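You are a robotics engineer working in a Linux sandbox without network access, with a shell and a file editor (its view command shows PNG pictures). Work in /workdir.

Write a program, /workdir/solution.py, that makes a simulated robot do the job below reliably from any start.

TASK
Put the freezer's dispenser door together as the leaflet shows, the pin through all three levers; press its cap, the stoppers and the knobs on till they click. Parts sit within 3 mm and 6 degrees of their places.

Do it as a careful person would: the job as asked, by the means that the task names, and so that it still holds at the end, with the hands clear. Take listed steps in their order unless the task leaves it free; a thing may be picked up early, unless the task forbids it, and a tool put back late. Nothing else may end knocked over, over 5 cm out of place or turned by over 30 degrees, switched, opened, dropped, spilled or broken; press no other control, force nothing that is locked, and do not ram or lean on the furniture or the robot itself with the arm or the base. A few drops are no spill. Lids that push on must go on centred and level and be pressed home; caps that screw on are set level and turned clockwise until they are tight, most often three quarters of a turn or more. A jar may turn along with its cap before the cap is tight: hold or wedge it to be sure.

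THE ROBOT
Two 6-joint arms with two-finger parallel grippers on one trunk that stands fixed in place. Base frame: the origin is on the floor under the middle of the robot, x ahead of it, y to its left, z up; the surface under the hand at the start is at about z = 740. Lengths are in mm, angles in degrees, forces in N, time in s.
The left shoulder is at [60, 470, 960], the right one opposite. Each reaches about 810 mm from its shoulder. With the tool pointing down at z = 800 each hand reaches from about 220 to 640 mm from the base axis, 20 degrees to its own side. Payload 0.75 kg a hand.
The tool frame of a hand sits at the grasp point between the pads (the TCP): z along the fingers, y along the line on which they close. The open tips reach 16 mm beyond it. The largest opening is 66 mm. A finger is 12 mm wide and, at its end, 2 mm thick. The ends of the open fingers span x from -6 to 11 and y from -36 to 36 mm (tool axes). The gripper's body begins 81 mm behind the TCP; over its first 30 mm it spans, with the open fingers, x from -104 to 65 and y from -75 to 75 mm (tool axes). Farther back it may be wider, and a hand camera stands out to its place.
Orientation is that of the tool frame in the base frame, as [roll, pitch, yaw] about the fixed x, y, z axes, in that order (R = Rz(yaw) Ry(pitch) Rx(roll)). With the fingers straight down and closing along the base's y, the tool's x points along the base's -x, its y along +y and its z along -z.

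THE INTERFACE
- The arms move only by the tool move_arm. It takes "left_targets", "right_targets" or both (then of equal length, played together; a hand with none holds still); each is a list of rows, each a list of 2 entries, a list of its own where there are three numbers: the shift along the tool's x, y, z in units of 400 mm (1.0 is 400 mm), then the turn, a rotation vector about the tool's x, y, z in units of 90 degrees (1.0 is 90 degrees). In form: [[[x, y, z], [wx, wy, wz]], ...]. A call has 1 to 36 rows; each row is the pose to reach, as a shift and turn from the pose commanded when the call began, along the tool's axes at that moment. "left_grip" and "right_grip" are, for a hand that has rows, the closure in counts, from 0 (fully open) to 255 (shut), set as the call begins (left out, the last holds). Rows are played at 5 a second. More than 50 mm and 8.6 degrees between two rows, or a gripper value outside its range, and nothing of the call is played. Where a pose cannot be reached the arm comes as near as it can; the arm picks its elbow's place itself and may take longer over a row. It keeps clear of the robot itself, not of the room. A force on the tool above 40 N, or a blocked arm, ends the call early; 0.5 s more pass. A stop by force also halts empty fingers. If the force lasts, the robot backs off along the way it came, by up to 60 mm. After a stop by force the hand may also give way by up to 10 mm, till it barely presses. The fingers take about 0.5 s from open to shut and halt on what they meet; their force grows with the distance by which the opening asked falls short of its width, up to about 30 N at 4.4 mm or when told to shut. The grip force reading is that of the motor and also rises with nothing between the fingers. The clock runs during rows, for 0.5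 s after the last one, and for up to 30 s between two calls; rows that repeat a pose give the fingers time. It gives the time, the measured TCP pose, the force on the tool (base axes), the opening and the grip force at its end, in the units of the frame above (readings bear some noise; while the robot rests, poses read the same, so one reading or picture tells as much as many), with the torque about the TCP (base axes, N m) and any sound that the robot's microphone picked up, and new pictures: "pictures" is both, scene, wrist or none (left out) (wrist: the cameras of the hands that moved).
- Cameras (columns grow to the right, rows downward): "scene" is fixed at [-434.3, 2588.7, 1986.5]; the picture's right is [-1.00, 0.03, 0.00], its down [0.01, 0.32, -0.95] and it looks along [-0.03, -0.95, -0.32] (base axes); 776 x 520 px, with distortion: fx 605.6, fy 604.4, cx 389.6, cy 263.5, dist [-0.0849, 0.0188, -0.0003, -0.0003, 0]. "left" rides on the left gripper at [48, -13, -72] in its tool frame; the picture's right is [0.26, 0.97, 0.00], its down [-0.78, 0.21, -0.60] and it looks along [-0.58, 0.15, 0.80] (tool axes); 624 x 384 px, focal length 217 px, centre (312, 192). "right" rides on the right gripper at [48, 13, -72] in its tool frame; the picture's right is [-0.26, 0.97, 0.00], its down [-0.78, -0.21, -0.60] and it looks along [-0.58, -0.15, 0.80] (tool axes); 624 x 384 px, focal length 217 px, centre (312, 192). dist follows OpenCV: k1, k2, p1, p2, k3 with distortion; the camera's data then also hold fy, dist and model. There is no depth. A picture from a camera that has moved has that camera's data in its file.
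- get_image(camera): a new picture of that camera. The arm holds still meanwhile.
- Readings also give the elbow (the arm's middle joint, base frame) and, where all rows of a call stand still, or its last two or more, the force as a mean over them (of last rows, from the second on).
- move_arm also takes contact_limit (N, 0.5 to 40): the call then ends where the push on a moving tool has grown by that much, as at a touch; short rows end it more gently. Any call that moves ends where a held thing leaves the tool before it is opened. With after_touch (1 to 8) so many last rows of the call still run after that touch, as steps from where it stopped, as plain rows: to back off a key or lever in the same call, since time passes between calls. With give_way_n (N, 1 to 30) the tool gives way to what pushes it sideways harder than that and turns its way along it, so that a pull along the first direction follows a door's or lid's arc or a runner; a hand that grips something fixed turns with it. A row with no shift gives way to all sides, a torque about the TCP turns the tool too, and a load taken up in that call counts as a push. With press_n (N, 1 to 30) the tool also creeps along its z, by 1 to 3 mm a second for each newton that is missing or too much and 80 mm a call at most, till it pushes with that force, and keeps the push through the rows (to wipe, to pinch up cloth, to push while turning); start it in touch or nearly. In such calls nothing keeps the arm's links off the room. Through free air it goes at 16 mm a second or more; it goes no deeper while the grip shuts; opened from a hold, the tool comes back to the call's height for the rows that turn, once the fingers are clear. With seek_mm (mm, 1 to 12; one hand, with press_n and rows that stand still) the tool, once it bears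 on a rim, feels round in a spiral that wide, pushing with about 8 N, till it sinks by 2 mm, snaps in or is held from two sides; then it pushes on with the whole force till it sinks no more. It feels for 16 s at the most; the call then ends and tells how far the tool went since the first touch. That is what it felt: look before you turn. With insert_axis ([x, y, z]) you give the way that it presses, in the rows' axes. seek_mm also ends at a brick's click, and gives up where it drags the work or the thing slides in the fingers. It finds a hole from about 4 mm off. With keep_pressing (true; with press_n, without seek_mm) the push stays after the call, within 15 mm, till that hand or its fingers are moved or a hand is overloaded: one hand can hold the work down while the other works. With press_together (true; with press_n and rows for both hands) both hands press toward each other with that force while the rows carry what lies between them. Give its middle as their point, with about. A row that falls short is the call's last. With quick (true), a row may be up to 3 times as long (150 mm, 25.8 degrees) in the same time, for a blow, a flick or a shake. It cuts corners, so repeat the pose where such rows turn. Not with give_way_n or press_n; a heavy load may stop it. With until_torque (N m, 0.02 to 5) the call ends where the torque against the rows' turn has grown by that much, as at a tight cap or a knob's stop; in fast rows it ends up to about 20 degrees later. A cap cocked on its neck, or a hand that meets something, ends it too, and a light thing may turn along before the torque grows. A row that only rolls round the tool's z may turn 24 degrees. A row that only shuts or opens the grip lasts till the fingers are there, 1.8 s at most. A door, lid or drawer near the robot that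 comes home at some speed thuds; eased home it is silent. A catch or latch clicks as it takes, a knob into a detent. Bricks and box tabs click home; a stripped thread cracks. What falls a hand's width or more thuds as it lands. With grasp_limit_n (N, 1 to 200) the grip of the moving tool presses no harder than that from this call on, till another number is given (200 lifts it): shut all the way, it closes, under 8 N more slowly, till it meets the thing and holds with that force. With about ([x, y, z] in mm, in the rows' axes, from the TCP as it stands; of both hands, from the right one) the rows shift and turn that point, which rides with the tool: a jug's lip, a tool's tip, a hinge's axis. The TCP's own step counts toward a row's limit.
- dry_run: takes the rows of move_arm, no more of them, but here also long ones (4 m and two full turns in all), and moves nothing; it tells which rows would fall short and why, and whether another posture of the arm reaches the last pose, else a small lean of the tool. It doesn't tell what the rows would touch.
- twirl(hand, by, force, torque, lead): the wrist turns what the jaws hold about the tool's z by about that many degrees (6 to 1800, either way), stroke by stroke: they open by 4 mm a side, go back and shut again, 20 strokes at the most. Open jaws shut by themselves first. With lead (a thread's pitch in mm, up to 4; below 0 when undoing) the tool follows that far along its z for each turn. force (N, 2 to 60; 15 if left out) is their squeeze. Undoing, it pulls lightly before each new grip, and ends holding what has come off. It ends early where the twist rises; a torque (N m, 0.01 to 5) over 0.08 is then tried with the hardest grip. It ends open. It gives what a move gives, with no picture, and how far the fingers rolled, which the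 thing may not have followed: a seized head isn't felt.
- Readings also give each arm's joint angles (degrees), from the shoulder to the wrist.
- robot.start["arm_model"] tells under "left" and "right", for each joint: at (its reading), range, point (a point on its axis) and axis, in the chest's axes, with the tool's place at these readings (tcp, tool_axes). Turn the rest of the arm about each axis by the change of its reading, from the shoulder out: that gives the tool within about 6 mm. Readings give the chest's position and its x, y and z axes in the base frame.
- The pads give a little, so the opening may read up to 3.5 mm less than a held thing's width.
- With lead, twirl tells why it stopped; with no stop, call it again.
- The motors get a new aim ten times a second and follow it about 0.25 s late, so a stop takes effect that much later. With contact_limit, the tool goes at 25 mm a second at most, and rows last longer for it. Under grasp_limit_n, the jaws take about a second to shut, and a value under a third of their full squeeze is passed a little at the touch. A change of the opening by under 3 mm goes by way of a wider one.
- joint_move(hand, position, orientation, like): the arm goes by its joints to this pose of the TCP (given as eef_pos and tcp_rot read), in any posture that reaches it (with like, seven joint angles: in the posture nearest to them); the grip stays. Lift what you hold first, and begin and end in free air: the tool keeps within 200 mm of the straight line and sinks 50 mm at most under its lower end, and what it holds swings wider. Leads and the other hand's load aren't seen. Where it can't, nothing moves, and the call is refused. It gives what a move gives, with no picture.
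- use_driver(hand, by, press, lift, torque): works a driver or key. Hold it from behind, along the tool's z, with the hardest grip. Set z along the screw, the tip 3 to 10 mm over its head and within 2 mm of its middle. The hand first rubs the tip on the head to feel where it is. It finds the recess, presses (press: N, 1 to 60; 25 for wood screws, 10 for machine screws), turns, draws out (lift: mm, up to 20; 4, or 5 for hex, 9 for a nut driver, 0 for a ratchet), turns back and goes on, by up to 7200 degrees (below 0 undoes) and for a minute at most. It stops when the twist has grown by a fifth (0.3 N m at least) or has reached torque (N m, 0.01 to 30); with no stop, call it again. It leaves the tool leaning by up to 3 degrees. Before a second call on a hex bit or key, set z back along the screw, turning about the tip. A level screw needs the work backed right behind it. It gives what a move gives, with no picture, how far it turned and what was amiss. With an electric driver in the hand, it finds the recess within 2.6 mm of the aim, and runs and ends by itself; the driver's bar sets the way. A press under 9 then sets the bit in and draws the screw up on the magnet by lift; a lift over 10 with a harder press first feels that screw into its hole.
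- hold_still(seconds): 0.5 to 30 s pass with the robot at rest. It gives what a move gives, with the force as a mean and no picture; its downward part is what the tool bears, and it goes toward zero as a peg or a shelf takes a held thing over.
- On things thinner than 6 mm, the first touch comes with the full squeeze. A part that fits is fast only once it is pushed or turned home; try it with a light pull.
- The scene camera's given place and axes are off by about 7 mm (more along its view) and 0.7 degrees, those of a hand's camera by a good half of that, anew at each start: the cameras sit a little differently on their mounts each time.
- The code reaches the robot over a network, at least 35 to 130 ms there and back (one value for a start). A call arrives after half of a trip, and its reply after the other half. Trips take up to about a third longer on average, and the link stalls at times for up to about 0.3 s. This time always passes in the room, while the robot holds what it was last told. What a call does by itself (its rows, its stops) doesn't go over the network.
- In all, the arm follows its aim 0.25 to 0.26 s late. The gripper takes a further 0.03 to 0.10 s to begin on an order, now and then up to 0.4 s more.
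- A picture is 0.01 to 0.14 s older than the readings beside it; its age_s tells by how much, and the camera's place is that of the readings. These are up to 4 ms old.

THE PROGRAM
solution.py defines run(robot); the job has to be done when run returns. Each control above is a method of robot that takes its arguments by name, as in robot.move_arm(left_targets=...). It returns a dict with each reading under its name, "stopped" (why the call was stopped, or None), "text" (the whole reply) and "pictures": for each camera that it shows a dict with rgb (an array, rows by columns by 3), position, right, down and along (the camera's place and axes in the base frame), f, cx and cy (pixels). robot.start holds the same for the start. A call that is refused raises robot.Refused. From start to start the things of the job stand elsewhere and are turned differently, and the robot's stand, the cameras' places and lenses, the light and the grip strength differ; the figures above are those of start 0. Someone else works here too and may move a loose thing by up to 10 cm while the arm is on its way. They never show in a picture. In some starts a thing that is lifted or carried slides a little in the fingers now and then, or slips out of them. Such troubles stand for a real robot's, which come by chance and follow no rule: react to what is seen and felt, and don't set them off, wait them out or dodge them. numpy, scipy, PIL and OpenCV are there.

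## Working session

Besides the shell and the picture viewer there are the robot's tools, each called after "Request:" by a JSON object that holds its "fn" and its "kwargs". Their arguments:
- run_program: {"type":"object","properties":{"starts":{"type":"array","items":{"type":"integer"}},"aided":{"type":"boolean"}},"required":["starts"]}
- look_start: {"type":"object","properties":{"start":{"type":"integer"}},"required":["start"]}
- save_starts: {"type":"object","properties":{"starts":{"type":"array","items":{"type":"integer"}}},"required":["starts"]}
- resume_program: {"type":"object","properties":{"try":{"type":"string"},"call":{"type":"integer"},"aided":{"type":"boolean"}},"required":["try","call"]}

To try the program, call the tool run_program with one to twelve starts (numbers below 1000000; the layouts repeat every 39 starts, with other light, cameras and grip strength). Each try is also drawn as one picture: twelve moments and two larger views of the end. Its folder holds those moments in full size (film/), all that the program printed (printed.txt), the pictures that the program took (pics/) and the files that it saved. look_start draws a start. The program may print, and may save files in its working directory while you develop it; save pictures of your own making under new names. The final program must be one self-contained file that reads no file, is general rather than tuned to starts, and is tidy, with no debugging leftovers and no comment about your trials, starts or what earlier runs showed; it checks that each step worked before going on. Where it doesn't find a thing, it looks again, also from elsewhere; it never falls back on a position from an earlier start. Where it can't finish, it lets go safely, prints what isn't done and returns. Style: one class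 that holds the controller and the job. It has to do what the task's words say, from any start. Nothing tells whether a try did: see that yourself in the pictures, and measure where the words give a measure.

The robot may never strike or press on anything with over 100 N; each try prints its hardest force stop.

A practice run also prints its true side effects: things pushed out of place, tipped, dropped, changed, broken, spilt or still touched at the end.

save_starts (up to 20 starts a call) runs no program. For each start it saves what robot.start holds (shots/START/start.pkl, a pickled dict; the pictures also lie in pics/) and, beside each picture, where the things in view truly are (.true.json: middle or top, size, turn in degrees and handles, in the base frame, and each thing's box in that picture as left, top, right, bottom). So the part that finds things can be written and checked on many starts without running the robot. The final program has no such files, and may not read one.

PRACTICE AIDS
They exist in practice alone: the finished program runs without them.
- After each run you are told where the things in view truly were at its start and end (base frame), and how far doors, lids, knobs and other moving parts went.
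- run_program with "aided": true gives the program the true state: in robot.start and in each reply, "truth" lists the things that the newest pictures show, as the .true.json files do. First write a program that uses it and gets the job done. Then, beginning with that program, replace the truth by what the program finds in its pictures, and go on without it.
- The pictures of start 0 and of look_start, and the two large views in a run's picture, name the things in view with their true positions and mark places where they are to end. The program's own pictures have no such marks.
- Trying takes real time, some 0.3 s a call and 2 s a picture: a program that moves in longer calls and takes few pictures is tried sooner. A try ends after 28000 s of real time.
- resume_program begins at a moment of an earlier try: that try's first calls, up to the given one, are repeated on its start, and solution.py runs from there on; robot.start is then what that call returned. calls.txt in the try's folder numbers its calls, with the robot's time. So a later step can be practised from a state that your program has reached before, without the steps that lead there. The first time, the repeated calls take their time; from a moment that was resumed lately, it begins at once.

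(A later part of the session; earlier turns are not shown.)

View /workdir/m.png

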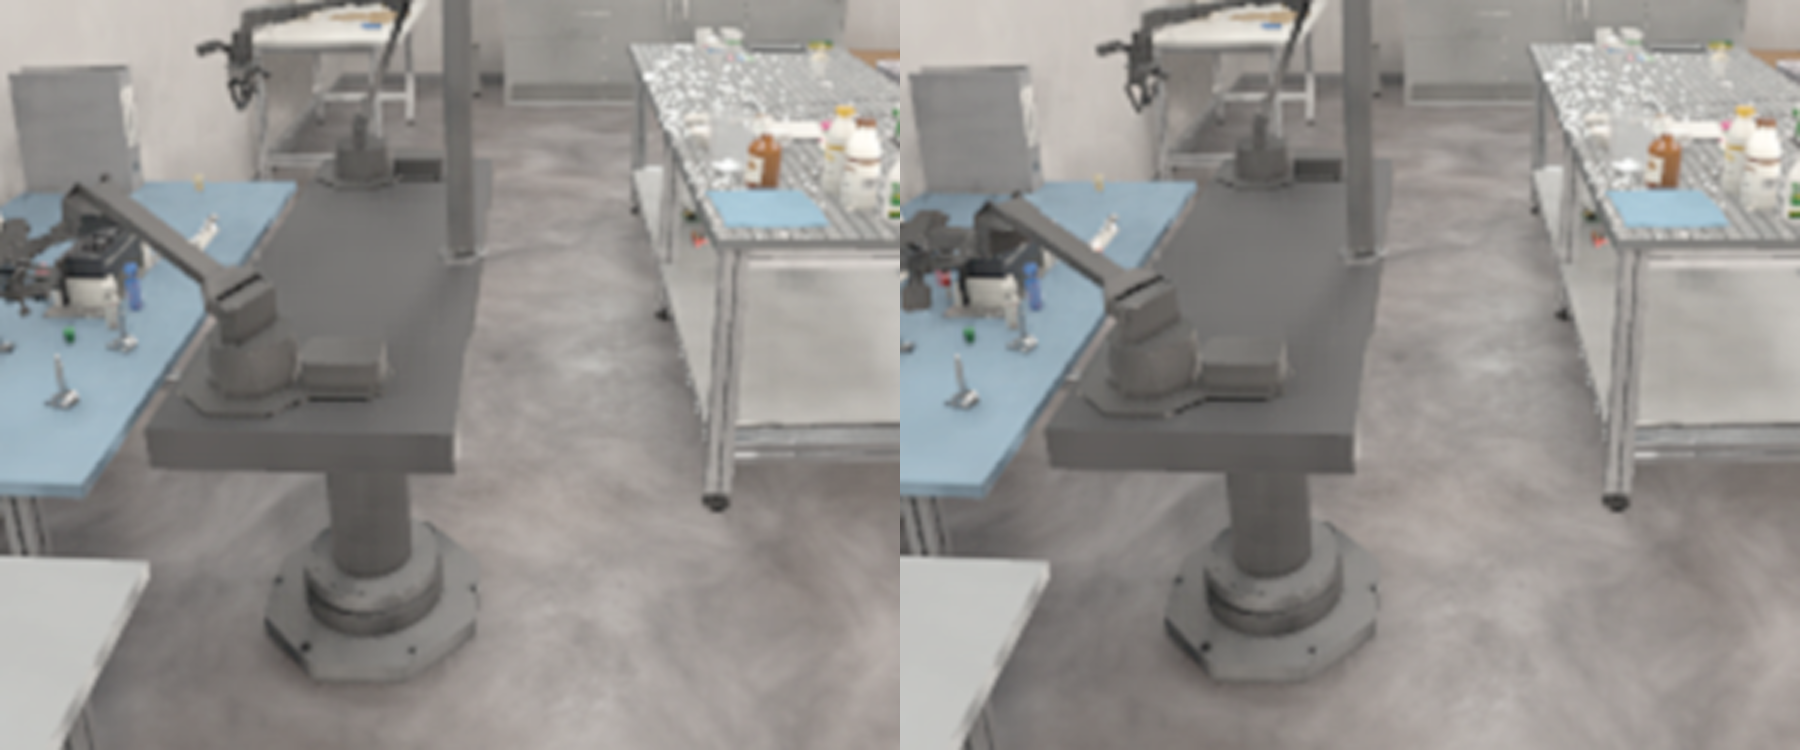

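```bash
cd /workdir && wc -l src/*.py tails/*.py && cat src/a_geo.py src/b_shape.py
```

```text
   166 src/a_geo.py
   114 src/b_shape.py
   243 src/c_parts.py
   260 src/d_see.py
   294 src/e_move.py
   151 src/f_find.py
   192 src/g_plan.py
   264 src/h_skill.py
    95 src/i_job.py
    49 src/j_main.py
     4 src/z_run.py
   104 tails/base.py
     3 tails/full.py
     2 tails/map.py
    17 tails/probe.py
    10 tails/room.py
    11 tails/survey.py
     5 tails/t1.py
     9 tails/t2.py
     7 tails/t3.py
  2000 total
import itertools
from types import SimpleNamespace as Record

import cv2
import numpy as np
from scipy.spatial import ConvexHull
from scipy.spatial.transform import Rotation

# Lengths are in mm, angles in degrees, poses are 4 x 4 matrices.
HANDS = ("left", "right")
SIDE = {"left": 1, "right": -1}
TABLE = 740.0
EYE = X, Y, Z = np.eye(3)


# ---------------------------------------------------------------- poses

def norm(v):
    return np.linalg.norm(v, axis=-1)


def unit(v):
    return np.asarray(v, float) / (norm(v)[..., None] + 1e-12)


def ranked(values):
    """The indices of an array's values, from the smallest up."""
    return zip(*np.unravel_index(np.argsort(values, axis=None), values.shape))


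def pose(place=(0, 0, 0), turn=(0, 0, 0)):
    """The pose with this place and this rotation vector."""
    T = np.eye(4)
    T[:3, :3] = cv2.Rodrigues(np.radians(np.asarray(turn, float)))[0]
    T[:3, 3] = place
    return T


def spin(turn):
    return pose(turn=turn)


def step(six):
    return pose(six[:3], six[3:])


def offset(T):
    """The six numbers that step() turns into this pose."""
    return np.r_[T[:3, 3], Rotation.from_matrix(T[:3, :3]).as_rotvec(degrees=True)]


def inv(T):
    back = np.eye(4)
    back[:3, :3] = T[:3, :3].T
    back[:3, 3] = -T[:3, 3] @ T[:3, :3]
    return back


def apply(T, points):
    return np.asarray(points, float) @ T[:3, :3].T + T[:3, 3]


def between(a, b):
    """The angle between two directions."""
    return np.degrees(np.arccos(np.clip(unit(a) @ unit(b), -1, 1)))


def swing(a, b):
    """The smallest rotation that takes direction a to direction b."""
    return spin(unit(np.cross(a, b)) * between(a, b))


def bearing(v):
    return np.degrees(np.arctan2(v[1], v[0]))


def leaning(place, heading, tilt):
    """A tool that points down, leaning toward the heading, with its camera underneath."""
    return pose(place, Z * heading) @ spin(Y * (180 - tilt))


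def spread_about(T, deviations):
    """The covariance of a step() of a thing that is so uncertain in the frame T, which is given in its own."""
    R = T[:3, :3]
    root = np.block([[R, np.radians(np.cross(T[:3, 3], R.T).T)], [np.zeros((3, 3)), R]]) * deviations
    return root @ root.T


def read_pose(reply, hand):
    T = pose(reply[hand + "_eef_pos"])
    T[:3, :3] = Rotation.from_euler("xyz", reply[hand + "_tcp_rot"], degrees=True).as_matrix()
    return T


def camera_pose(picture):
    axes = np.transpose([picture["right"], picture["down"], picture["along"]])
    return pose(picture["position"], Rotation.from_matrix(axes).as_rotvec(degrees=True))


# ---------------------------------------------------------------- the arm

UPPER_ARM, FOREARM, HAND = (59.55, 0, 300.0), 300.0, 199.7
LOWEST_AIM = 69.85                                      # of the shoulder, which sags a little farther
JOINT_RANGE = np.array([(-170, 170), (-95, 71), (17, 165), (-165, 165), (6, 121), (-168, 168)], float)


def shoulder(hand):
    return np.array([60.0, 470.0 * SIDE[hand], 960.0])


def joint_frames(hand, q):
    """The frames of the six joints and, last, of the tool."""
    links = (shoulder(hand), (0, 0, 0), UPPER_ARM, Z * FOREARM, (0, 0, 0), (0, 0, 0))
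    frames = [np.eye(4)]
    for link, axis, angle in zip(links, (Z, Y, Y, Z, Y, Z), q):
        frames.append(frames[-1] @ pose(link, axis * angle))
    return frames[1:] + [frames[-1] @ pose(Z * HAND)]


def forward(hand, q):
    return joint_frames(hand, q)[-1]


def jacobian(hand, q):
    """Shift (mm) and turn (radians) of the tool for a radian of each joint, in base axes."""
    *joints, tool = joint_frames(hand, q)
    axes = np.array([T[:3, k] for T, k in zip(joints, (2, 1, 1, 2, 1, 2))])
    return np.vstack([np.cross(axes, [tool[:3, 3] - T[:3, 3] for T in joints]).T, axes.T])


def inverse(hand, T):
    """Joint angles for a tool pose, or for many; out of reach they are those of the stretched arm."""
    wrist = T[..., :3, 3] - T[..., :3, 2] * HAND - shoulder(hand)
    upper, crank, span = norm(UPPER_ARM), np.arctan2(UPPER_ARM[0], UPPER_ARM[2]), norm(wrist)
    bend, lift = np.arccos(np.clip([(span**2 - upper**2 - FOREARM**2) / (2 * upper * FOREARM),
                                    (span**2 + upper**2 - FOREARM**2) / (2 * upper * span)], -1, 1))
    waist, slope = np.arctan2(wrist[..., 1], wrist[..., 0]), np.arccos(wrist[..., 2] / span) - lift
    forearm = Rotation.from_euler("ZY", np.stack([waist, slope + bend], -1).reshape(-1, 2))
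    M = forearm.inv().as_matrix().reshape(*span.shape, 3, 3) @ T[..., :3, :3]
    return np.degrees(np.stack([waist, slope - crank, bend + crank, np.arctan2(M[..., 1, 2], M[..., 0, 2]),
                                np.arccos(M[..., 2, 2].clip(-1, 1)), np.arctan2(M[..., 2, 1], -M[..., 2, 0])], -1))


def joint_margin(q):
    return np.minimum(q - JOINT_RANGE[:, 0], JOINT_RANGE[:, 1] - q).min(-1)


def raised(q, angle):
    """The posture with the shoulder lifted by the angle and the hand pitched back by as much."""
    lifted = q + np.array([0, -1, 0, 0, np.cos(np.radians(q[3])), 0]) * angle
    return lifted.clip(np.minimum(JOINT_RANGE[:, 0], q), np.maximum(JOINT_RANGE[:, 1], q))


def joint_line(hand, a, b, pace):
    """Postures from a (left out) to b, with the tool's steps about pace mm long at the most."""
    turn = np.abs(b - a)
    length = norm(forward(hand, b)[:3, 3] - forward(hand, a)[:3, 3]) + 1.5 * turn[3:].sum()
    count = int(np.ceil(max(length / pace, turn.max() * 5 / pace)))
    return [a + (b - a) * (k + 1) / count for k in range(count)]


def lag_terms(q, ways):
    """A joint rests off its aim by a weighted sum of these: sag, and friction against its way; both grow with the reach."""
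    upper, fore = np.radians([q[1], q[1] + q[2]])
    reach = (3 * (UPPER_ARM[0] * np.cos(upper) + UPPER_ARM[2] * np.sin(upper)) + 2 * FOREARM * np.sin(fore)) / 1000
    return np.column_stack([np.ones(6), np.full(6, reach), -ways, -ways * reach])


# ---------------------------------------------------------------- shapes

MANTLE, RIM = -2, 2


def new_shape():
    """A shape is a set of edge samples, for finding it in pictures, and of solids (boxes and rods)."""
    return Record(edges=np.zeros((0, 14)), boxes=[], rods=[])


def add_edge(shape, points, tangent, normal, arc=0.7, fillet=0, crease=False, dark=False, weight=1):
    """An edge shows where the sight line grazes it within arc (a cosine) of its normal; a crease shows from in
    front too. A dark edge is darker inside than outside. An arc of MANTLE marks points on a turned body's axis,
    one of RIM a hole's rim."""
    columns = [np.broadcast_to(v, (len(points), 3)) for v in (points, tangent, normal)]
    columns += [np.broadcast_to(v, len(points)) for v in (arc, fillet, crease, dark, weight)]
    shape.edges = np.vstack([shape.edges, np.column_stack(columns)])


def spaced(a, b, gap):
    count = max(2, int(norm(np.subtract(b, a)) / gap))
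    return a + np.outer((np.arange(count) + 0.5) / count, np.subtract(b, a))


def add_line(shape, a, b, normal, gap=3, **kind):
    add_edge(shape, spaced(a, b, gap), unit(np.subtract(b, a)), unit(normal), **kind)


def add_ring(shape, centre, axis, radius, slope, span=(0, 360), **kind):
    """A round edge; slope is its normal as (outward, along the axis)."""
    count = int(np.clip(3 * radius, 12, 36) * (span[1] - span[0]) / 360)
    angles = np.radians(span[0] + (span[1] - span[0]) * (np.arange(count) + 0.5) / count)
    out = np.outer(np.cos(angles), EYE[axis - 2]) + np.outer(np.sin(angles), EYE[axis - 1])
    add_edge(shape, centre + out * radius, np.cross(EYE[axis], out), unit(out * slope[0] + EYE[axis] * slope[1]), **kind)


def add_lathe(shape, profile, centre=(0, 0, 0), axis=2, gap=1.5):
    """A turned body; the profile lists (radius, height) from the bottom's rim to the top's."""
    corners = np.array([(0, profile[0][1]), *profile, (0, profile[-1][1])], float)
    ways = unit(np.diff(corners, axis=0))
    normals, along = ways[:, ::-1] * (1, -1), EYE[axis]
    for k in range(1, len(corners) - 1):
        (r0, h0), (r1, h1) = corners[k], corners[k + 1]
        if h1 - h0 > 2.5:
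            r, h = spaced(corners[k], corners[k + 1], gap).T
            for sign in (1, -1):
                add_edge(shape, centre + np.outer(h, along), sign * along, along * (r0 - r1) / (h1 - h0), MANTLE, r)
        if h1 > h0:
            shape.rods.append((np.array(centre, float), axis, min(r0, r1), h0 - 0.36, h1 + 0.36))
        if normals[k - 1] @ ways[k] < -0.02:
            slope = unit(normals[k - 1] + normals[k])
            arc = slope @ normals[k]
            add_ring(shape, centre + along * h0, axis, r0, slope, arc=arc, crease=arc < 0.8, weight=min(1, r0 / 7))


def add_box(shape, a, b, without=(), fillet=0, gap=3, **kind):
    """A box between two corners; without names the faces, as (axis, sign), whose edges are left out."""
    low, high = np.minimum(a, b).astype(float), np.maximum(a, b).astype(float)
    shape.boxes.append((low, high, fillet))
    for k, u, v in itertools.product(range(3), (-1, 1), (-1, 1)):
        i, j = (k + 1) % 3, (k + 2) % 3
        if (i, u) not in without and (j, v) not in without:
            normal = EYE[i] * u + EYE[j] * v
            start = np.where(normal > 0, high - fillet, low + fillet)
            add_line(shape, start, np.where(EYE[k] > 0, high - fillet, start), normal, gap, fillet=fillet, **kind)


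def outline(shape, eye):
    """Where the edges are as seen from the eye, their outward normals, which of them show and which are dark."""
    points, tangent, normal = shape.edges[:, :3], shape.edges[:, 3:6], shape.edges[:, 6:9]
    arc, radius, crease, dark = shape.edges[:, 9:13].T
    sight = eye - points
    across = sight - tangent * (sight * tangent).sum(1)[:, None]
    distance, across = norm(across) + 1e-9, unit(across)
    mantle, plain = arc == MANTLE, np.abs(arc) <= 1
    out = np.cross(tangent, across)
    out[plain] *= np.sign((out * normal).sum(1))[plain, None]
    back = np.clip((radius - mantle * (normal * sight).sum(1)) / distance, -1, 1)[:, None]
    out = out * np.sqrt(1 - back**2) + across * back
    grazed = mantle | ((out * normal).sum(1) > arc)
    faced = (crease > 0) & ~grazed & ((across * normal).sum(1) > 0)
    out[faced & plain] = normal[faced & plain]
    return points + out * radius[:, None], out, grazed | faced, dark * (grazed | ~plain)


def hides(shape, eye, points, shrink):
    """Which of the points lie behind the shape's solids."""
    rays = points - eye
    rays[np.abs(rays) < 1e-6] = 1e-6
    hidden = np.zeros(len(points), bool)
    for low, high, fillet in shape.boxes:
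        inset = shrink + 0.35 * fillet
        a, b = (low + inset - eye) / rays, (high - inset - eye) / rays
        hidden |= np.minimum(a, b).max(1).clip(0) < np.maximum(a, b).min(1).clip(max=1)
    for centre, axis, radius, h0, h1 in shape.rods:
        origin, flat = eye - centre, 1 - EYE[axis]
        square, dot = rays**2 @ flat, rays @ (origin * flat)
        root = np.sqrt(np.maximum(dot**2 - square * (origin**2 @ flat - (radius - shrink)**2), 0))
        a, b = (h0 + shrink - origin[axis]) / rays[:, axis], (h1 - shrink - origin[axis]) / rays[:, axis]
        hidden |= (np.maximum((-dot - root) / square, np.minimum(a, b)).clip(0)
                   < np.minimum((-dot + root) / square, np.maximum(a, b)).clip(max=1))
    return hidden


def clearance(shape, points):
    """The distance of each point from the shape's solids; below 0 inside."""
    gaps = [np.abs(points - (low + high) / 2) - (high - low) / 2 for low, high, _ in shape.boxes]
    for centre, axis, radius, h0, h1 in shape.rods:
        local = points - centre
        gaps.append(np.column_stack([norm(local * (1 - EYE[axis])) - radius,
                                     np.abs(local[:, axis] - (h0 + h1) / 2) - (h1 - h0) / 2]))
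    return np.min([norm(gap.clip(0)) + gap.max(1).clip(max=0) for gap in gaps], axis=0)
```

```bash
cd /workdir && cat src/c_parts.py
```

```text
# ---------------------------------------------------------------- the things

DOOR_TOP = 846.0
BORES = (55, 0, -55)
HINGE = np.array([-34.0, 0, 12])
EARS = ((-78.3, -66.5), (-43.5, -11.5), (11.5, 43.5), (66.5, 78.3))
PAD = np.array([3.4, 0, 8])
WIDE = 66.0
NUMBERS = itertools.count()


def door_shape():
    """The door in its jig; the origin is the middle bore's mouth and the ears are toward -x."""
    door = new_shape()
    add_box(door, (-46, -100, -68), (26, 100, -1.2), [(0, 1), (2, 1)], 1.5, dark=True)
    add_box(door, (25, -121.6, -98.2), (35.1, 121.6, 0), fillet=3, dark=True)
    add_box(door, (-64.3, -149.6, -106), (59.3, 149.6, -100.7), gap=4, weight=0.5)
    door.rods += [(np.array([0, y, -50.0]), 0, 42, 35, 44) for y in (-55, 55)]
    for x, y, radius in [(0, y, 13.35) for y in BORES] + [(7.9, y, 5.35) for y in (84, -84)]:
        add_ring(door, (x, y, -1), 2, radius, (-1, 1), arc=RIM, crease=True, dark=True, weight=2)
        add_ring(door, (x, y, 0), 2, radius + 1, (-0.38, 0.92), arc=0.92, dark=-1, weight=2)
    for low, high in EARS:
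        door.rods.append((HINGE, 1, 11, low, high))
        door.boxes.append((HINGE + (-11.5, low, -18), HINGE + (11.5, high, 0), 1))
        for y, side in ((low, -1), (high, 1)):
            add_edge(door, spaced(HINGE + Y * (low + 1), HINGE + Y * (high - 1), 2.3), Y * side, 0, MANTLE, 11.5)
            add_ring(door, HINGE + Y * (y - side), 1, 10.5, (1, side), (-90, 90), fillet=1, crease=True)
            add_ring(door, HINGE + Y * y, 1, 5.7, (-1, side), crease=True, weight=0.5)
            for x in (-1, 1):
                top = HINGE + (10.5 * x, y - side, 0)
                add_line(door, top - Z * 11, top, (x, side, 0), 2.5, fillet=1, crease=True)
    for side in (-1, 1):
        add_line(door, (-44, 98.5 * side, -1.5), (25, 98.5 * side, -1.5), (0, side, 1), fillet=1.5, dark=True)
        add_box(door, (-54.8, 101 * side, -100.7), (21.6, 109.8 * side, -47.5), [(2, -1)], crease=True)
        add_box(door, (-54.8, 78 * side, -100.7), (-47.1, 101 * side, -47.5), [(2, -1), (1, side)], crease=True)
    return door


def turned_shape(*profile, gap=1.5):
    shape = new_shape()
    add_lathe(shape, profile, gap=gap)
    return shape


def lever_shape():
    """The origin lies under the hub's axis and the fork points along x."""
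    lever = new_shape()
    add_lathe(lever, [(6, 24), (6, 75), (4, 75), (4, 89), (3, 90)], centre=(8, 0, 0))
    add_box(lever, (0, -11, 0), (18, 11, 24), [(0, -1)], 0.5, 2.4, crease=True)
    add_box(lever, (18, -11, 0), (29, 11, 8), [(0, -1), (0, 1)], 0.3, 2, crease=True)
    add_line(lever, (29, -5.6, 8), (29, 5.6, 8), (1, 0, 1), 2, crease=True)
    lever.rods.append((Z * 12, 1, 12, -11, 11))
    for side in (-1, 1):
        add_edge(lever, spaced((0, -11, 12), (0, 11, 12), 2), Y * side, 0, MANTLE, 12)
        add_ring(lever, (0, 10.5 * side, 12), 1, 11.5, (1, side), (180, 360), fillet=0.5, crease=True)
        add_ring(lever, (0, 11 * side, 12), 1, 6, (-1, side), crease=True)
        add_box(lever, (29, 5.6 * side, 0), (40, 11 * side, 8), [(0, -1), (0, 1)], 0.3, 1.5, crease=True)
        for z, up in ((8, 1), (0, -1)):
            add_line(lever, (40, 5.6 * side, z), (44, 7.5 * side, z), (0.4, -side, up), 1.4, crease=True)
            add_line(lever, (40, 11 * side, z), (44, 9 * side, z), (0.4, side, up), 1.4, crease=True)
    return lever


def block_shape(*corners):
    shape = new_shape()
    for low, high in zip(corners[::2], corners[1::2]):
        add_box(shape, low, high)
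    return shape


def finger_shape(opening):
    """The edges of both fingers' blades, in the tool's frame."""
    shape = new_shape()
    for side in (-1, 1):
        far, near, heel, far_root, near_root, heel_root = (np.array([
            (-1.5, 0, 16), (8.3, 0, 16), (8.3, 1.7, 16), (-20.8, 5.3, -38), (17.5, 2.4, -28.2), (15.5, 17.3, -19.4)])
            + Y * opening / 2) * (1, side, 1)
        inner, back, front, outer = -Y * side, unit((-1, 0, 0.3)), unit((1, 0, 0.21)), unit((0, side, 0.44))
        for a, b, one, other in ((far, far_root, inner, back), (near, near_root, inner, front), (far, near, inner, Z),
                                 (heel, heel_root, front, outer), (near, heel, front, Z)):
            add_line(shape, a, b, one + other, 1.4, arc=unit(one + other) @ one, dark=True)
    return shape


def finger_hulls(mount, opening):
    """Corner points whose convex hulls enclose the fingers, in the camera's frame."""
    blade = [(-1.8, 0, 16), (-1.8, 2, 16), (8.4, 0, 16), (8.4, 2, 16),
             (-22, 5.5, -43), (-22, 28.5, -43), (20.6, 3, -43), (20.6, 28.5, -43)]
    root = [(x, y, z) for y in (3, 29) for x, z in ((-22, -43), (-30, -56), (-30, -68), (18, -64), (26, -61),
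                                                    (29.3, -53), (26, -45), (18, -42))]
    return [apply(inv(mount), (hull + Y * opening / 2) * (1, side, 1)) for side in (-1, 1) for hull in (blade, root)]


def hand_cloud(mount, opening):
    """Points all over the gripper, its camera and the wrist."""
    points = [cloud(GRIPPER, 13), apply(mount, cloud(block_shape((-9, -10.5, -16), (9, 10.5, 1))))]
    tip = np.array([(-3, 0, 16), (-3, 2, 16), (8.4, 2, 16), (8.4, 0, 16)])
    knuckle = np.array([(-33, 7, -53), (-33, 29, -53), (23, 29, -53), (23, 3, -53)])
    finger = [tip + share * (knuckle - tip) for share in np.linspace(0, 1, 10)]
    finger += [[(28, y, -47), (18, y, -68), (-26, y, -68)] for y in (3, 16, 29)]
    return np.vstack(points + [(np.vstack(finger) + Y * opening / 2) * (1, side, 1) for side in (-1, 1)])


def cloud(shape, gap=10):
    """Points all over the shape's solids."""
    points = []
    for low, high, _ in shape.boxes:
        grid = np.array(list(itertools.product(*(np.linspace(a, b, int((b - a) / gap) + 2) for a, b in zip(low, high)))))
        points += list(grid[((grid == low) | (grid == high)).any(1)])
    for centre, axis, radius, h0, h1 in shape.rods:
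        points += [centre + EYE[axis] * h + radius * (EYE[axis - 2] * np.cos(a) + EYE[axis - 1] * np.sin(a))
                   for h in np.linspace(h0, h1, int((h1 - h0) / gap) + 2) for a in np.arange(8) * np.pi / 4]
    return np.array(points)


def new_thing(shape, T, kind=None, colour=None):
    """Something on the table; seat is its place on the door once it is there."""
    points = cloud(shape, 50)
    return Record(number=next(NUMBERS), shape=shape, pose=T, kind=kind, colour=colour, seat=None,
                  middle=(points.min(0) + points.max(0)) / 2, half=np.ptp(points, axis=0) / 2)


def room(points, allowance, things, floor=TABLE):
    """The least distance, with each point's allowance, of the points from the floor and the things; 25 at most."""
    allowance = np.broadcast_to(allowance, len(points))
    least = min(25, (points[:, 2] + allowance).min() - floor)
    low, high = points.min(0), points.max(0)
    for thing in things:
        middle = apply(thing.pose, thing.middle)
        if norm(middle - middle.clip(low, high)) - norm(thing.half) + allowance.min() < least:
            local = apply(inv(thing.pose), points)
            near = (np.abs(local - thing.middle) - thing.half).max(1) + allowance < least
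            if near.any():
                least = min(least, (clearance(thing.shape, local[near]) + allowance[near]).min())
    return least


def layer(shape, inner, outer):
    """Some points spread between two distances from the shape's surface; below 0 is inside."""
    corners = cloud(shape, 50)
    points = np.random.default_rng(0).uniform(corners.min(0) - outer, corners.max(0) + outer, (6000, 3))
    distances = clearance(shape, points)
    return points[(distances > inner) & (distances < outer)][:70]


def resting(shape, *turns):
    """The poses, over the origin, in which a shape rests on a level top when it is turned in one of these ways."""
    points = cloud(shape)
    middle = (points.min(0) + points.max(0)) / 2
    return [pose(-apply(T, middle) * (1, 1, 0) - Z * (apply(T, points)[:, 2].min() + 0.36)) @ T for T in map(spin, turns)]


def all_round(rests, turns, gap):
    """The resting poses with every heading that makes a difference."""
    return np.array([spin(Z * yaw) @ T for T in rests for yaw in range(0, 1 if turns > 1 and T[2, 2] > 0.9 else 360, gap)])


def gripping(tilt, depth):
    """The tool's pose for gripping an upright line at the origin, so far from the fingertips."""
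    return spin(Y * (180 - tilt)) @ pose((-PAD[0], 0, depth - 16))


def new_kind(shape, rests, width, grips, rim, travel, force, way=-Z, axis=0, best_tilt=10, short=0, hands=HANDS,
             clicks=False):
    """A kind of part; rests lists the turns in which it stands or lies. It is gripped where it is width thick, on an
    upright line at x = axis, at a pinch as high as the rim; a grip is a height and a depth. One of these hands pushes
    it by travel along way, after it first meets its place, with this force at the most, and lets go of it so much
    short of its seat. The nose goes first, the crown last."""
    headings = np.array([spin(Z * angle) for angle in range(0, 360, 8)])
    grasps, costs = [], []
    for grip, tilt, heading in itertools.product(grips, TILTS, headings if axis else [np.eye(4)]):
        grasps.append(pose((axis, 0, grip[0])) @ heading @ gripping(tilt, grip[1]))
        costs.append(((tilt - best_tilt) / 22)**2 + 4 * grips.index(grip))
    points = cloud(shape)
    nose, crown = (points[np.isclose(points @ way, end(points @ way))].mean(0) for end in (np.max, np.min))
    return Record(shape=shape, cloud=points, width=width, travel=travel, force=force, way=way, short=short, hands=hands,
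                  clicks=clicks, costs=np.array(costs), grasps=np.array(grasps), rim=(axis, 0, rim),
                  rests=resting(shape, *rests), turns=headings[:1] if axis else headings, nose=nose,
                  crown=pose(crown) @ swing(Z, -way))


def pinches(kind, choices):
    """The tool poses and openings for pinching a part at its rim; a choice is a heading, a lean of the line between the
    fingers and a tilt. The higher finger reaches 4 mm past the rim."""
    heading, lean, _ = np.radians(choices.T)
    side, span = np.sign(lean) / 2, (kind.width + 4 * np.abs(np.sin(lean))) / np.cos(lean)
    turns = Rotation.from_euler("ZXY", choices * (1, 1, -1) + (0, 0, 180), degrees=True)
    touch = kind.rim + np.column_stack([-np.sin(heading), np.cos(heading), 0 * side]) * (side * kind.width)[:, None]
    poses = np.tile(np.eye(4), (len(choices), 1, 1))
    poses[:, :3, :3], poses[:, :3, 3] = turns.as_matrix(), touch - turns.apply(PAD + 4 * Z + np.outer(side * span, Y))
    return poses, span + 7


def tightness(gap):
    return (max(0, 12 - gap) / 3)**2 if gap > 1 else np.inf


TILTS = (*range(0, 81, 10), 95, 110, -55, -75, -95)
SLANTS = [Z] + [apply(spin(Z * turn) @ spin(Y * tilt), Z) for tilt in (15, 30, 45, 60) for turn in range(0, 360, 24)]
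DOOR = door_shape()
GRIPPER = block_shape((-24, -75, -108), (21, 75, -79), (21, -20, -112), (32, 20, -78),
                      (-106, -23, -140), (-25, 23, -94), (-33, -36, -225), (33, 36, -108))
WHOLE_HAND = block_shape((-33, -75, -225), (62, 75, -45), (-106, -23, -140), (-33, 23, -94), (-20, -30, -45), (20, 30, 10))
CORNERS = np.array([(3, 0, 12), (60, 0, -68), (0, -75, -79), (0, 75, -79), (-106, 0, -94), (0, 0, -225)])
TRUNK = new_thing(block_shape((-100, -600, 700), (178, 600, 872)), np.eye(4))
PRESSES = np.array([spin(Z * turn) @ spin(Y * (180 - tilt)) @ pose((-8 if tilt else -PAD[0], 0, -16))
                    for turn in range(0, 360, 15) for tilt in range(0, 61, 12)])
LEAFLET = block_shape((0, -210, 0), (30, 210, 297))
LEAFLET_FOOT = block_shape((0, -210, 0), (195, 210, 2))
HOLDER = block_shape((-17.5, -42.6, 0), (17.5, 42.6, 25), (-11, -65, 0), (11, 65, 4))
CRADLE = block_shape((-16, -59.5, 0), (16, 59.5, 3), (-12, -84, 0), (12, 84, 2.5),
                     (-10, -54, 0), (10, -46, 26), (-10, 46, 0), (10, 54, 26))
VALVE = new_kind(turned_shape((11.5, 0), (13, 1.5), (13, 61), (5, 61), (5, 74), (12, 74), (12, 87.3), (11.3, 88), gap=2.5),
                 [0 * Y, 90 * Y], 24, [(82, 8)], 84.5, 62, 12)
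STOPPER = new_kind(turned_shape((3.7, 0), (5, 1.3), (5, 30), (9, 30), (9, 46.8), (7.8, 48)),
                   [0 * Y, 82 * Y], 18, [(42, 8), (44.5, 4)], 45, 30, 28, clicks=True)
LEVER = new_kind(lever_shape(), [0 * Y, 90 * X, -90 * X, -101 * Y, 111 * Y], 12, [(42, 8), (64, 8)], 72, 56, 6,
                 way=X, axis=8, short=1.8)
PIN = new_kind(turned_shape((1.5, 0), (4, 6), (4, 172), (10, 172), (10, 195), (9, 196), gap=3),
               [88 * Y], 8, [(125, 10), (125, 4)], 125, 104, 20, best_tilt=70, short=68, hands=("right",))
CAP = new_kind(turned_shape((9.3, 0), (10, 0.7), (10, 23.2), (9.2, 24)),
               [0 * Y, 90 * Y], 20, [(15, 8), (20, 4)], 21.5, 15, 24, hands=("left",), clicks=True)
KNOB = new_kind(turned_shape((10.5, 0), (11.3, 1), (11.3, 15), (12.5, 30), (11.5, 38.6), (6.6, 42)),
                [0 * Y, 87.6 * Y], 25, [(30, 8), (33, 4)], 36, 15, 28, clicks=True)
CRADLED = pose((-109, 0, 22), 90 * Y)                   # the pin on its cradle


def leaflet_steps():
    """The leaflet's steps, each with its part's place on the door and, if it sits on another part, that one's step."""
    def new_step(name, kind, colour, seat, base=None):
        return Record(name=name, kind=kind, colour=colour, seat=seat, base=base, part=None, clicked=False, done=False)

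    places = list(zip(("left", "middle", "right"), BORES))
    valves = [new_step(where + " valve", VALVE, "white" if y else "blue", pose((0, y, -62))) for where, y in places]
    stoppers = [new_step(side + " stopper", STOPPER, "red", pose((8, 84 * SIDE[side], -30))) for side in HANDS]
    levers = [new_step(where + " lever", LEVER, "steel", pose((HINGE[0], y, 0))) for where, y in places]
    pin = new_step("pin", PIN, "steel", pose(HINGE + Y * 93.5, X * 90))
    cap = new_step("cap", CAP, "green", pose(HINGE + Y * 78.5, X * -90), pin)
    knobs = [new_step(colour + " knob", KNOB, colour, lever.seat @ pose((8, 0, 75)), lever)
             for colour, lever in zip(("cream", "pink", "brown"), levers)]
    return valves + stoppers + levers + [pin, cap] + knobs
```

```bash
cd /workdir && cat src/e_move.py
```

```text
# ---------------------------------------------------------------- the controller and the job

STIFFNESS = np.array([86, 280, 225, 40, 76, 15.0])      # N m per radian
LAG = np.array([(0, 0, 0.33, 0), (-0.1, 1.15, 0.26, 0.47), (0.5, 0, 0.42, 0), (0, 0, 0, 0), (0.1, 0, 0, 0), (0, 0, 0, 0)])
LAG_DOUBT = np.array([(0.1, 0, 0.1, 0), (0.5, 0.5, 0.15, 0.15), (0.4, 0, 0.15, 0)] + [(0.15, 0, 0, 0)] * 3)
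LONGEST_LEAD = 60                                       # of the aim before the tool; with more the arm counts as blocked
DEAD_BAND = np.array([0.04, 0.04, 0.06, 0, 0, 0])
DOUBT = np.r_[np.tile([0.35, 0.4, 0.4, 2, 1.5, 4, 0.7, 0.7, 0.7, 0.3, 0.3, 0.3], 2), 12, 12, 0.3, 0.05, 0.05, 4]
SURVEY = ((230, 5, 0), (250, 35, 0), (360, 55, 0), (380, 20, 0), (540, 18, 10), (470, 42, 0), (600, 42, 15))
SECOND_SURVEY = ((290, -12, 15), (300, 62, 15), (440, 62, 15), (430, 30, 0), (450, 0, 15), (560, -2, 25), (640, 28, 25),
                 (620, 55, 25))
AWAY, HOVER = 45, 16                                    # how far the hand draws back; the gap before a seat
DETOUR = 9                                              # the cost of setting a part down on its way
TIGHT = 18                                              # the cost from which a grasp counts as hard
FOUND = 0.42                                            # the share of a thing's edges that has to show
SLACK = np.diag(np.square([0.3, 0.3, 0.3, 0.08, 0.08, 0.08]))


class DoorAssembly:
    def __init__(self, robot):
        self.robot, self.mishaps = robot, (RuntimeError, robot.Refused)
        self.things, self.foreseen, self.sightings, self.views = [], [], [], []
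        self.steps = leaflet_steps()
        self.door, self.door_guess, self.clicks, self.moves_left = None, None, 0, 12
        self.errors, self.covariance = np.zeros(len(DOUBT)), np.diag(DOUBT**2)
        self.left, self.right = self.arms = [self.new_arm(hand) for hand in HANDS]
        self.take_reading(robot.start)

    # ------------------------------------------------------------ moving

    def new_arm(self, hand):
        """An arm's state; mount is the camera's pose on the hand and hold that of the held part."""
        start, first = self.robot.start, 12 * HANDS.index(hand)
        mount = inv(read_pose(start, hand)) @ camera_pose(start["pictures"][hand])
        return Record(hand=hand, mount=mount, aim=read_pose(start, hand), slack=np.eye(4),
                      lag=LAG.copy(), lag_spread=LAG_DOUBT[:, :, None]**2 * np.eye(4), offsets=slice(first, first + 6),
                      tweak=slice(first + 6, first + 12), held=None, hold=None, gripped=None, firm=False,
                      stays=False, shunned=[], clouds={})

    def take_reading(self, reply):
        self.reply = reply
        for arm in self.arms:
            arm.q = inverse(arm.hand, read_pose(reply, arm.hand))
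            arm.opening = reply[arm.hand + "_grip_width"]

    def tool(self, arm, q=None):
        """Where the tool truly is when the joints read q."""
        q = arm.q if q is None else q
        return arm.slack @ forward(arm.hand, q + self.errors[arm.offsets]) @ step(self.errors[arm.tweak])

    def posture(self, arm, T):
        """What the joints read when the tool truly is at T."""
        return inverse(arm.hand, inv(arm.slack) @ T @ inv(step(self.errors[arm.tweak]))) - self.errors[arm.offsets]

    def wake(self, arm):
        """Commands the pose that the arm has, so that the pose which later rows start from is known."""
        place, turn, angles = (self.reply[arm.hand + key] for key in ("_eef_pos", "_tcp_rot", "_joint angles"))
        arm.aim = read_pose(self.reply, arm.hand)
        self.take_reading(self.robot.joint_move(hand=arm.hand, position=place, orientation=turn, like=angles))

    def play(self, arm, aims, **options):
        """Sends the tool through these poses, in rows and calls that the robot takes; False if it was stopped."""
        poses = [arm.aim]
        for T in aims:
            last, change = poses[-1], offset(inv(poses[-1]) @ T)
            count = int(max(norm(change[:3]) / 45, norm(change[3:]) / 8)) + 1
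            poses += [last @ step(change * (k + 1) / count) for k in range(count)]
        for first in range(1, len(poses), 36):
            batch = poses[first:first + 36]
            rows = [(offset(inv(arm.aim) @ T).reshape(2, 3) / [[400], [90]]).tolist() for T in batch]
            self.take_reading(self.robot.move_arm(**{arm.hand + "_targets": rows}, **options))
            self.clicks += any(line.startswith("heard") and ("snap" in line or "click" in line)
                               for line in self.reply["text"].split("\n"))
            short = self.reply["stopped"] or "out of reach" in self.reply["text"]
            arm.aim = read_pose(self.reply, arm.hand) if short else batch[-1]
            self.check_grips()
            if short:
                return False
        return True

    def check_grips(self):
        for arm in self.arms:
            if arm.held and arm.opening < 0.4 * arm.held.kind.width:
                self.things.remove(arm.held)
                arm.held = None
                raise RuntimeError("the part slipped out of the fingers")

    def drive(self, arm, postures, force=np.zeros(3), learn=False):
        """Runs the joints through these postures. The aims make up for their sag and friction and, with a force
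        (N, base axes), lead them by as much as it takes for the tool to push with it."""
        reached, ways, stops = arm.q, np.zeros(6), []
        for q in postures:
            moves = np.abs(q - reached) > DEAD_BAND
            reached, ways = np.where(moves, q, reached), np.where(moves, np.sign(q - reached), ways)
            stops = (stops or [(arm.q, ways)]) + [(reached, ways)]
        slopes = jacobian(arm.hand, arm.q)[:3]
        bend = slopes.T @ force / 1000 / STIFFNESS
        bend = np.degrees(bend) * LONGEST_LEAD / max(LONGEST_LEAD, norm(slopes @ bend))
        aims = np.array([q + bend - (arm.lag * lag_terms(q, ways)).sum(1) for q, ways in stops])
        aims[:, 1] = aims[:, 1].clip(max=LOWEST_AIM)
        aims = [forward(arm.hand, q) for q in aims]
        arm.lag_spread[:, 0, 0] += LAG_DOUBT[:, 0]**2 * min(0.4, 0.004 + np.abs(reached - arm.q).max() / 100)
        done = self.play(arm, aims + aims[-1:])
        if done and learn:
            self.learn_lag(arm, lag_terms(reached, ways), arm.q - reached, ways != 0)
        return done

    def learn_lag(self, arm, terms, misses, moved):
        """A Kalman filter's update of each moved joint's sag and friction."""
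        for k in np.flatnonzero(moved):
            shared = arm.lag_spread[k] @ terms[k]
            gain = shared / (shared @ terms[k] + (0.14 if k == 1 else 0.24)**2)
            arm.lag[k] += gain * misses[k].clip(-0.8, 0.8)
            arm.lag_spread[k] -= np.outer(gain, shared)

    def line(self, arm, T, pace):
        """The postures on the straight way to T, pace mm apart."""
        start = self.tool(arm)
        change = offset(inv(start) @ T)
        count = int(max(norm(change[:3]) / pace, norm(change[3:]) / 5)) + 1
        return [self.posture(arm, start @ step(change * (k + 1) / count)) for k in range(count)]

    def move(self, arm, T, within=np.inf, point=PAD, way=np.zeros(3)):
        """Moves straight to T, and corrects until the point (in the tool's frame) is within so many mm; along the way,
        if one is given, it may be three times as far off. Gives how far off it is."""
        for attempt in range(8):
            if not self.drive(arm, self.line(arm, T, 10), learn=True):
                raise RuntimeError("the arm was held up")
            miss = apply(self.tool(arm), point) - apply(T, point)
            if norm(miss - way * (miss @ way) * 2 / 3) < within + 0.08 * attempt:
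                break
        return norm(miss)

    def set_opening(self, arm, opening):
        if abs(opening - arm.opening) > 1:
            self.play(arm, [arm.aim], **{arm.hand + "_grip": int(np.clip(255 - opening * 255 / WIDE, 0, 255))})

    def obstacles(self, arm, skip=None):
        """What the arm has to keep clear of. The other hand makes room, unless it has to stay."""
        other = self.other(arm)
        hands = [new_thing(WHOLE_HAND, self.tool(other))] if other.stays else []
        things = [thing for thing in self.things if thing is not skip and thing is not arm.held]
        return things + self.foreseen + hands + [TRUNK]

    def hand_points(self, arm, opening):
        if round(opening) not in arm.clouds:
            arm.clouds[round(opening)] = hand_cloud(arm.mount, round(opening))
        return arm.clouds[round(opening)]

    def gap(self, arm, T, opening, skip=None):
        """How much room the hand has at T, up to 25 mm; the fingertips count as 4 mm farther off."""
        points = self.hand_points(arm, opening)
        return room(apply(T, points), (points[:, 2] / 10 + 3).clip(0, 4), self.obstacles(arm, skip))

    def way_gap(self, arm, q):
        """The room of the whole arm, with what it holds, in this posture."""
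        T, frames = self.tool(arm, q), joint_frames(arm.hand, q)
        others = self.obstacles(arm)
        gaps = [self.gap(arm, T, arm.opening), room(spaced(frames[2][:3, 3], frames[3][:3, 3], 30), -40, others)]
        if arm.held:
            gaps.append(room(apply(T @ arm.hold, arm.held.kind.cloud), 0, others))
        return min(gaps)

    def exits(self, arm, q):
        """Ways from this posture up into the open, each a cost and a list of postures."""
        backed = self.posture(arm, self.tool(arm, q) @ pose(-Z * AWAY))
        ways = [(angle, [q, raised(q, angle)]) for angle in (0, 5, 10, 16, 24, 34)]
        if joint_margin(backed) > 0 and np.abs(backed - q).max() < 40:
            ways += [(angle + 7, [q, backed, raised(backed, angle)]) for angle in (0, 8, 16, 28)]
        return ways

    def travel(self, arm, T):
        """Takes the tool to T through free air, rising over what is in the way; False if there is no way. The room
        that the arm needs grows from either end of the way."""
        arm.slack = np.eye(4)
        start, goal = arm.q, self.posture(arm, T)
        ends = [(forward(arm.hand, q)[:3, 3], self.way_gap(arm, q)) for q in (start, goal)]

        def postures(corners, pace):
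            return [q for a, b in zip(corners, corners[1:]) for q in joint_line(arm.hand, a, b, pace)]

        def clear(corners, share):
            for q in postures(corners, 14):
                place = forward(arm.hand, q)[:3, 3]
                needed = min(share * min(22, 0.8 * gap + norm(place - end) / 12) for end, gap in ends)
                if self.way_gap(arm, q) < min(needed, *(gap - 1 if gap < 4 else np.inf for _, gap in ends)):
                    return False
            return True

        for share in (1, 0.7, 0.4):
            outs, ins = ([way for way in self.exits(arm, q) if clear(way[1], share)] for q in (start, goal))
            for (_, out), (_, back) in sorted(itertools.product(outs, ins), key=lambda pair: pair[0][0] + pair[1][0]):
                if clear([out[-1], back[-1]], share):
                    if not self.drive(arm, postures(out + back[::-1], 35) or [goal]):
                        raise RuntimeError("the arm was stopped on its way")
                    return True
        return False

    def park(self, arm):
        """Takes the hand up and out to its own side."""
        rest = leaning(shoulder(arm.hand) + (270, -30 * SIDE[arm.hand], 60), 0, 10)
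        if norm(self.tool(arm)[:3, 3] - rest[:3, 3]) > 40 and not arm.stays:
            self.travel(arm, rest)

    def other(self, arm):
        return self.left if arm is self.right else self.right

    # ------------------------------------------------------------ looking and calibrating

    def look(self, arm):
        return self.view_of(arm, self.robot.get_image(camera=arm.hand)["pictures"][arm.hand], arm.q, arm.opening)

    def view_of(self, arm, picture, q, opening):
        view = new_view(picture, self.tool(arm, q) @ arm.mount, finger_hulls(arm.mount, opening))
        view.arm, view.picture, view.q, view.opening = arm, picture, q, opening
        return view

    def fit_mount(self, arm):
        """Measures the camera's place on the hand by the open fingers, seen before several backgrounds."""
        views = [new_view(view.picture, arm.mount) for view in self.views if view.arm is arm][:4]
        fit = locate(views, finger_shape(arm.opening), np.eye(4), [3.5] * 3 + [0.4] * 3, tries=16)
        arm.mount, arm.clouds = inv(fit.pose) @ arm.mount, {}
        self.views = [self.view_of(view.arm, view.picture, view.q, view.opening) for view in self.views]
        self.note('mount', fit.score, arm.mount[:3, 3])

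    def blockers(self, but):
        """What may hide a thing from the camera."""
        for arm in self.arms:
            if arm.held:
                arm.held.pose = self.tool(arm) @ arm.hold
        return [thing for thing in self.things if thing is not but]

    def door_error(self, arm, q, seen):
        """By how much the arm's model misplaces a door that its camera saw so, and how that grows with the errors."""
        frames = joint_frames(arm.hand, q + self.errors[arm.offsets])
        frames = inv(self.door.pose) @ np.array(frames[:6] + [frames[6] @ step(self.errors[arm.tweak])] * 3)
        axes = frames[range(9), :3, (2, 1, 1, 2, 1, 2, 0, 1, 2)]
        twists = np.hstack([np.radians(np.cross(frames[:, :3, 3], axes)), axes]).T
        slopes = np.zeros((6, len(DOUBT)))
        slopes[:, arm.offsets], slopes[:, -6:] = twists[:, :6], -np.eye(6)
        slopes[:, arm.tweak] = np.hstack([np.vstack([axes[6:].T, np.zeros((3, 3))]), twists[:, 6:]])
        return offset(frames[-1] @ arm.mount @ seen), slopes

    def calibrate(self):
        """Fits the arms' joint offsets and the door's pose to all sightings of the door."""
        for _ in range(3):
            information, pull = np.diag(DOUBT**-2), -self.errors / DOUBT**2
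            for sighting in self.sightings:
                error, slopes = self.door_error(sighting.arm, sighting.q, sighting.seen)
                weight = sighting.weight / (1 + sighting.misfit / 12)
                information, pull = information + slopes.T @ weight @ slopes, pull - slopes.T @ weight @ error
            self.covariance = np.linalg.inv(information)
            self.errors += self.covariance @ pull
            self.door.pose = self.door_guess @ step(self.errors[-6:])
            for sighting in self.sightings:
                sighting.error = self.door_error(sighting.arm, sighting.q, sighting.seen)[0]
                sighting.misfit = sighting.error @ sighting.weight @ sighting.error
        for thing in self.things:
            if thing.seat is not None:
                thing.pose = self.door.pose @ thing.seat

    def sight_door(self, view):
        """Finds the door in the view and corrects the arm by it; False if it doesn't show well enough."""
        arm = view.arm
        arm.slack = np.eye(4)
        view.camera = self.tool(arm, view.q) @ arm.mount
        slopes = self.door_error(arm, view.q, inv(view.camera) @ self.door.pose)[1]
        spread = slopes @ self.covariance @ slopes.T + 9 * SLACK
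        fit = locate([view], DOOR, self.door.pose, spread, self.blockers(self.door), 8 if spread.trace() > 12 else 2)
        if fit.score < 0.36 or fit.seen < 100 or fit.surprise > 40:
            return False
        noise = 4 * np.linalg.inv(fit.information + 1e-3 * np.eye(6))
        sighting = Record(arm=arm, q=view.q, seen=inv(view.camera) @ fit.pose, misfit=0,
                          weight=np.linalg.inv(noise + SLACK))
        self.sightings.append(sighting)
        self.calibrate()
        arm.slack = self.door.pose @ step(-SLACK @ sighting.weight @ sighting.error) @ inv(self.door.pose)
        view.camera = self.tool(arm, view.q) @ arm.mount
        return True

    def face(self, arm, target, distance, turn=0, tilt=25):
        """Points the camera at the target from this distance, about so turned from the shoulder's direction and so
        tilted; False if there is no room."""
        ahead = bearing(target - shoulder(arm.hand)) + turn
        spot = apply(arm.mount, unit((0, -0.42, 1)) * distance)
        choices = sorted(itertools.product(range(-90, 91, 15), range(0, 81, 8)),
                         key=lambda choice: choice[0]**2 + 4 * (choice[1] - tilt)**2)
        for heading, lean in choices:
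            T = leaning(target, ahead + heading, lean) @ pose(-spot)
            if joint_margin(self.posture(arm, T)) > 5 and self.gap(arm, T, arm.opening) > 22 and self.travel(arm, T):
                return True
        return False
```

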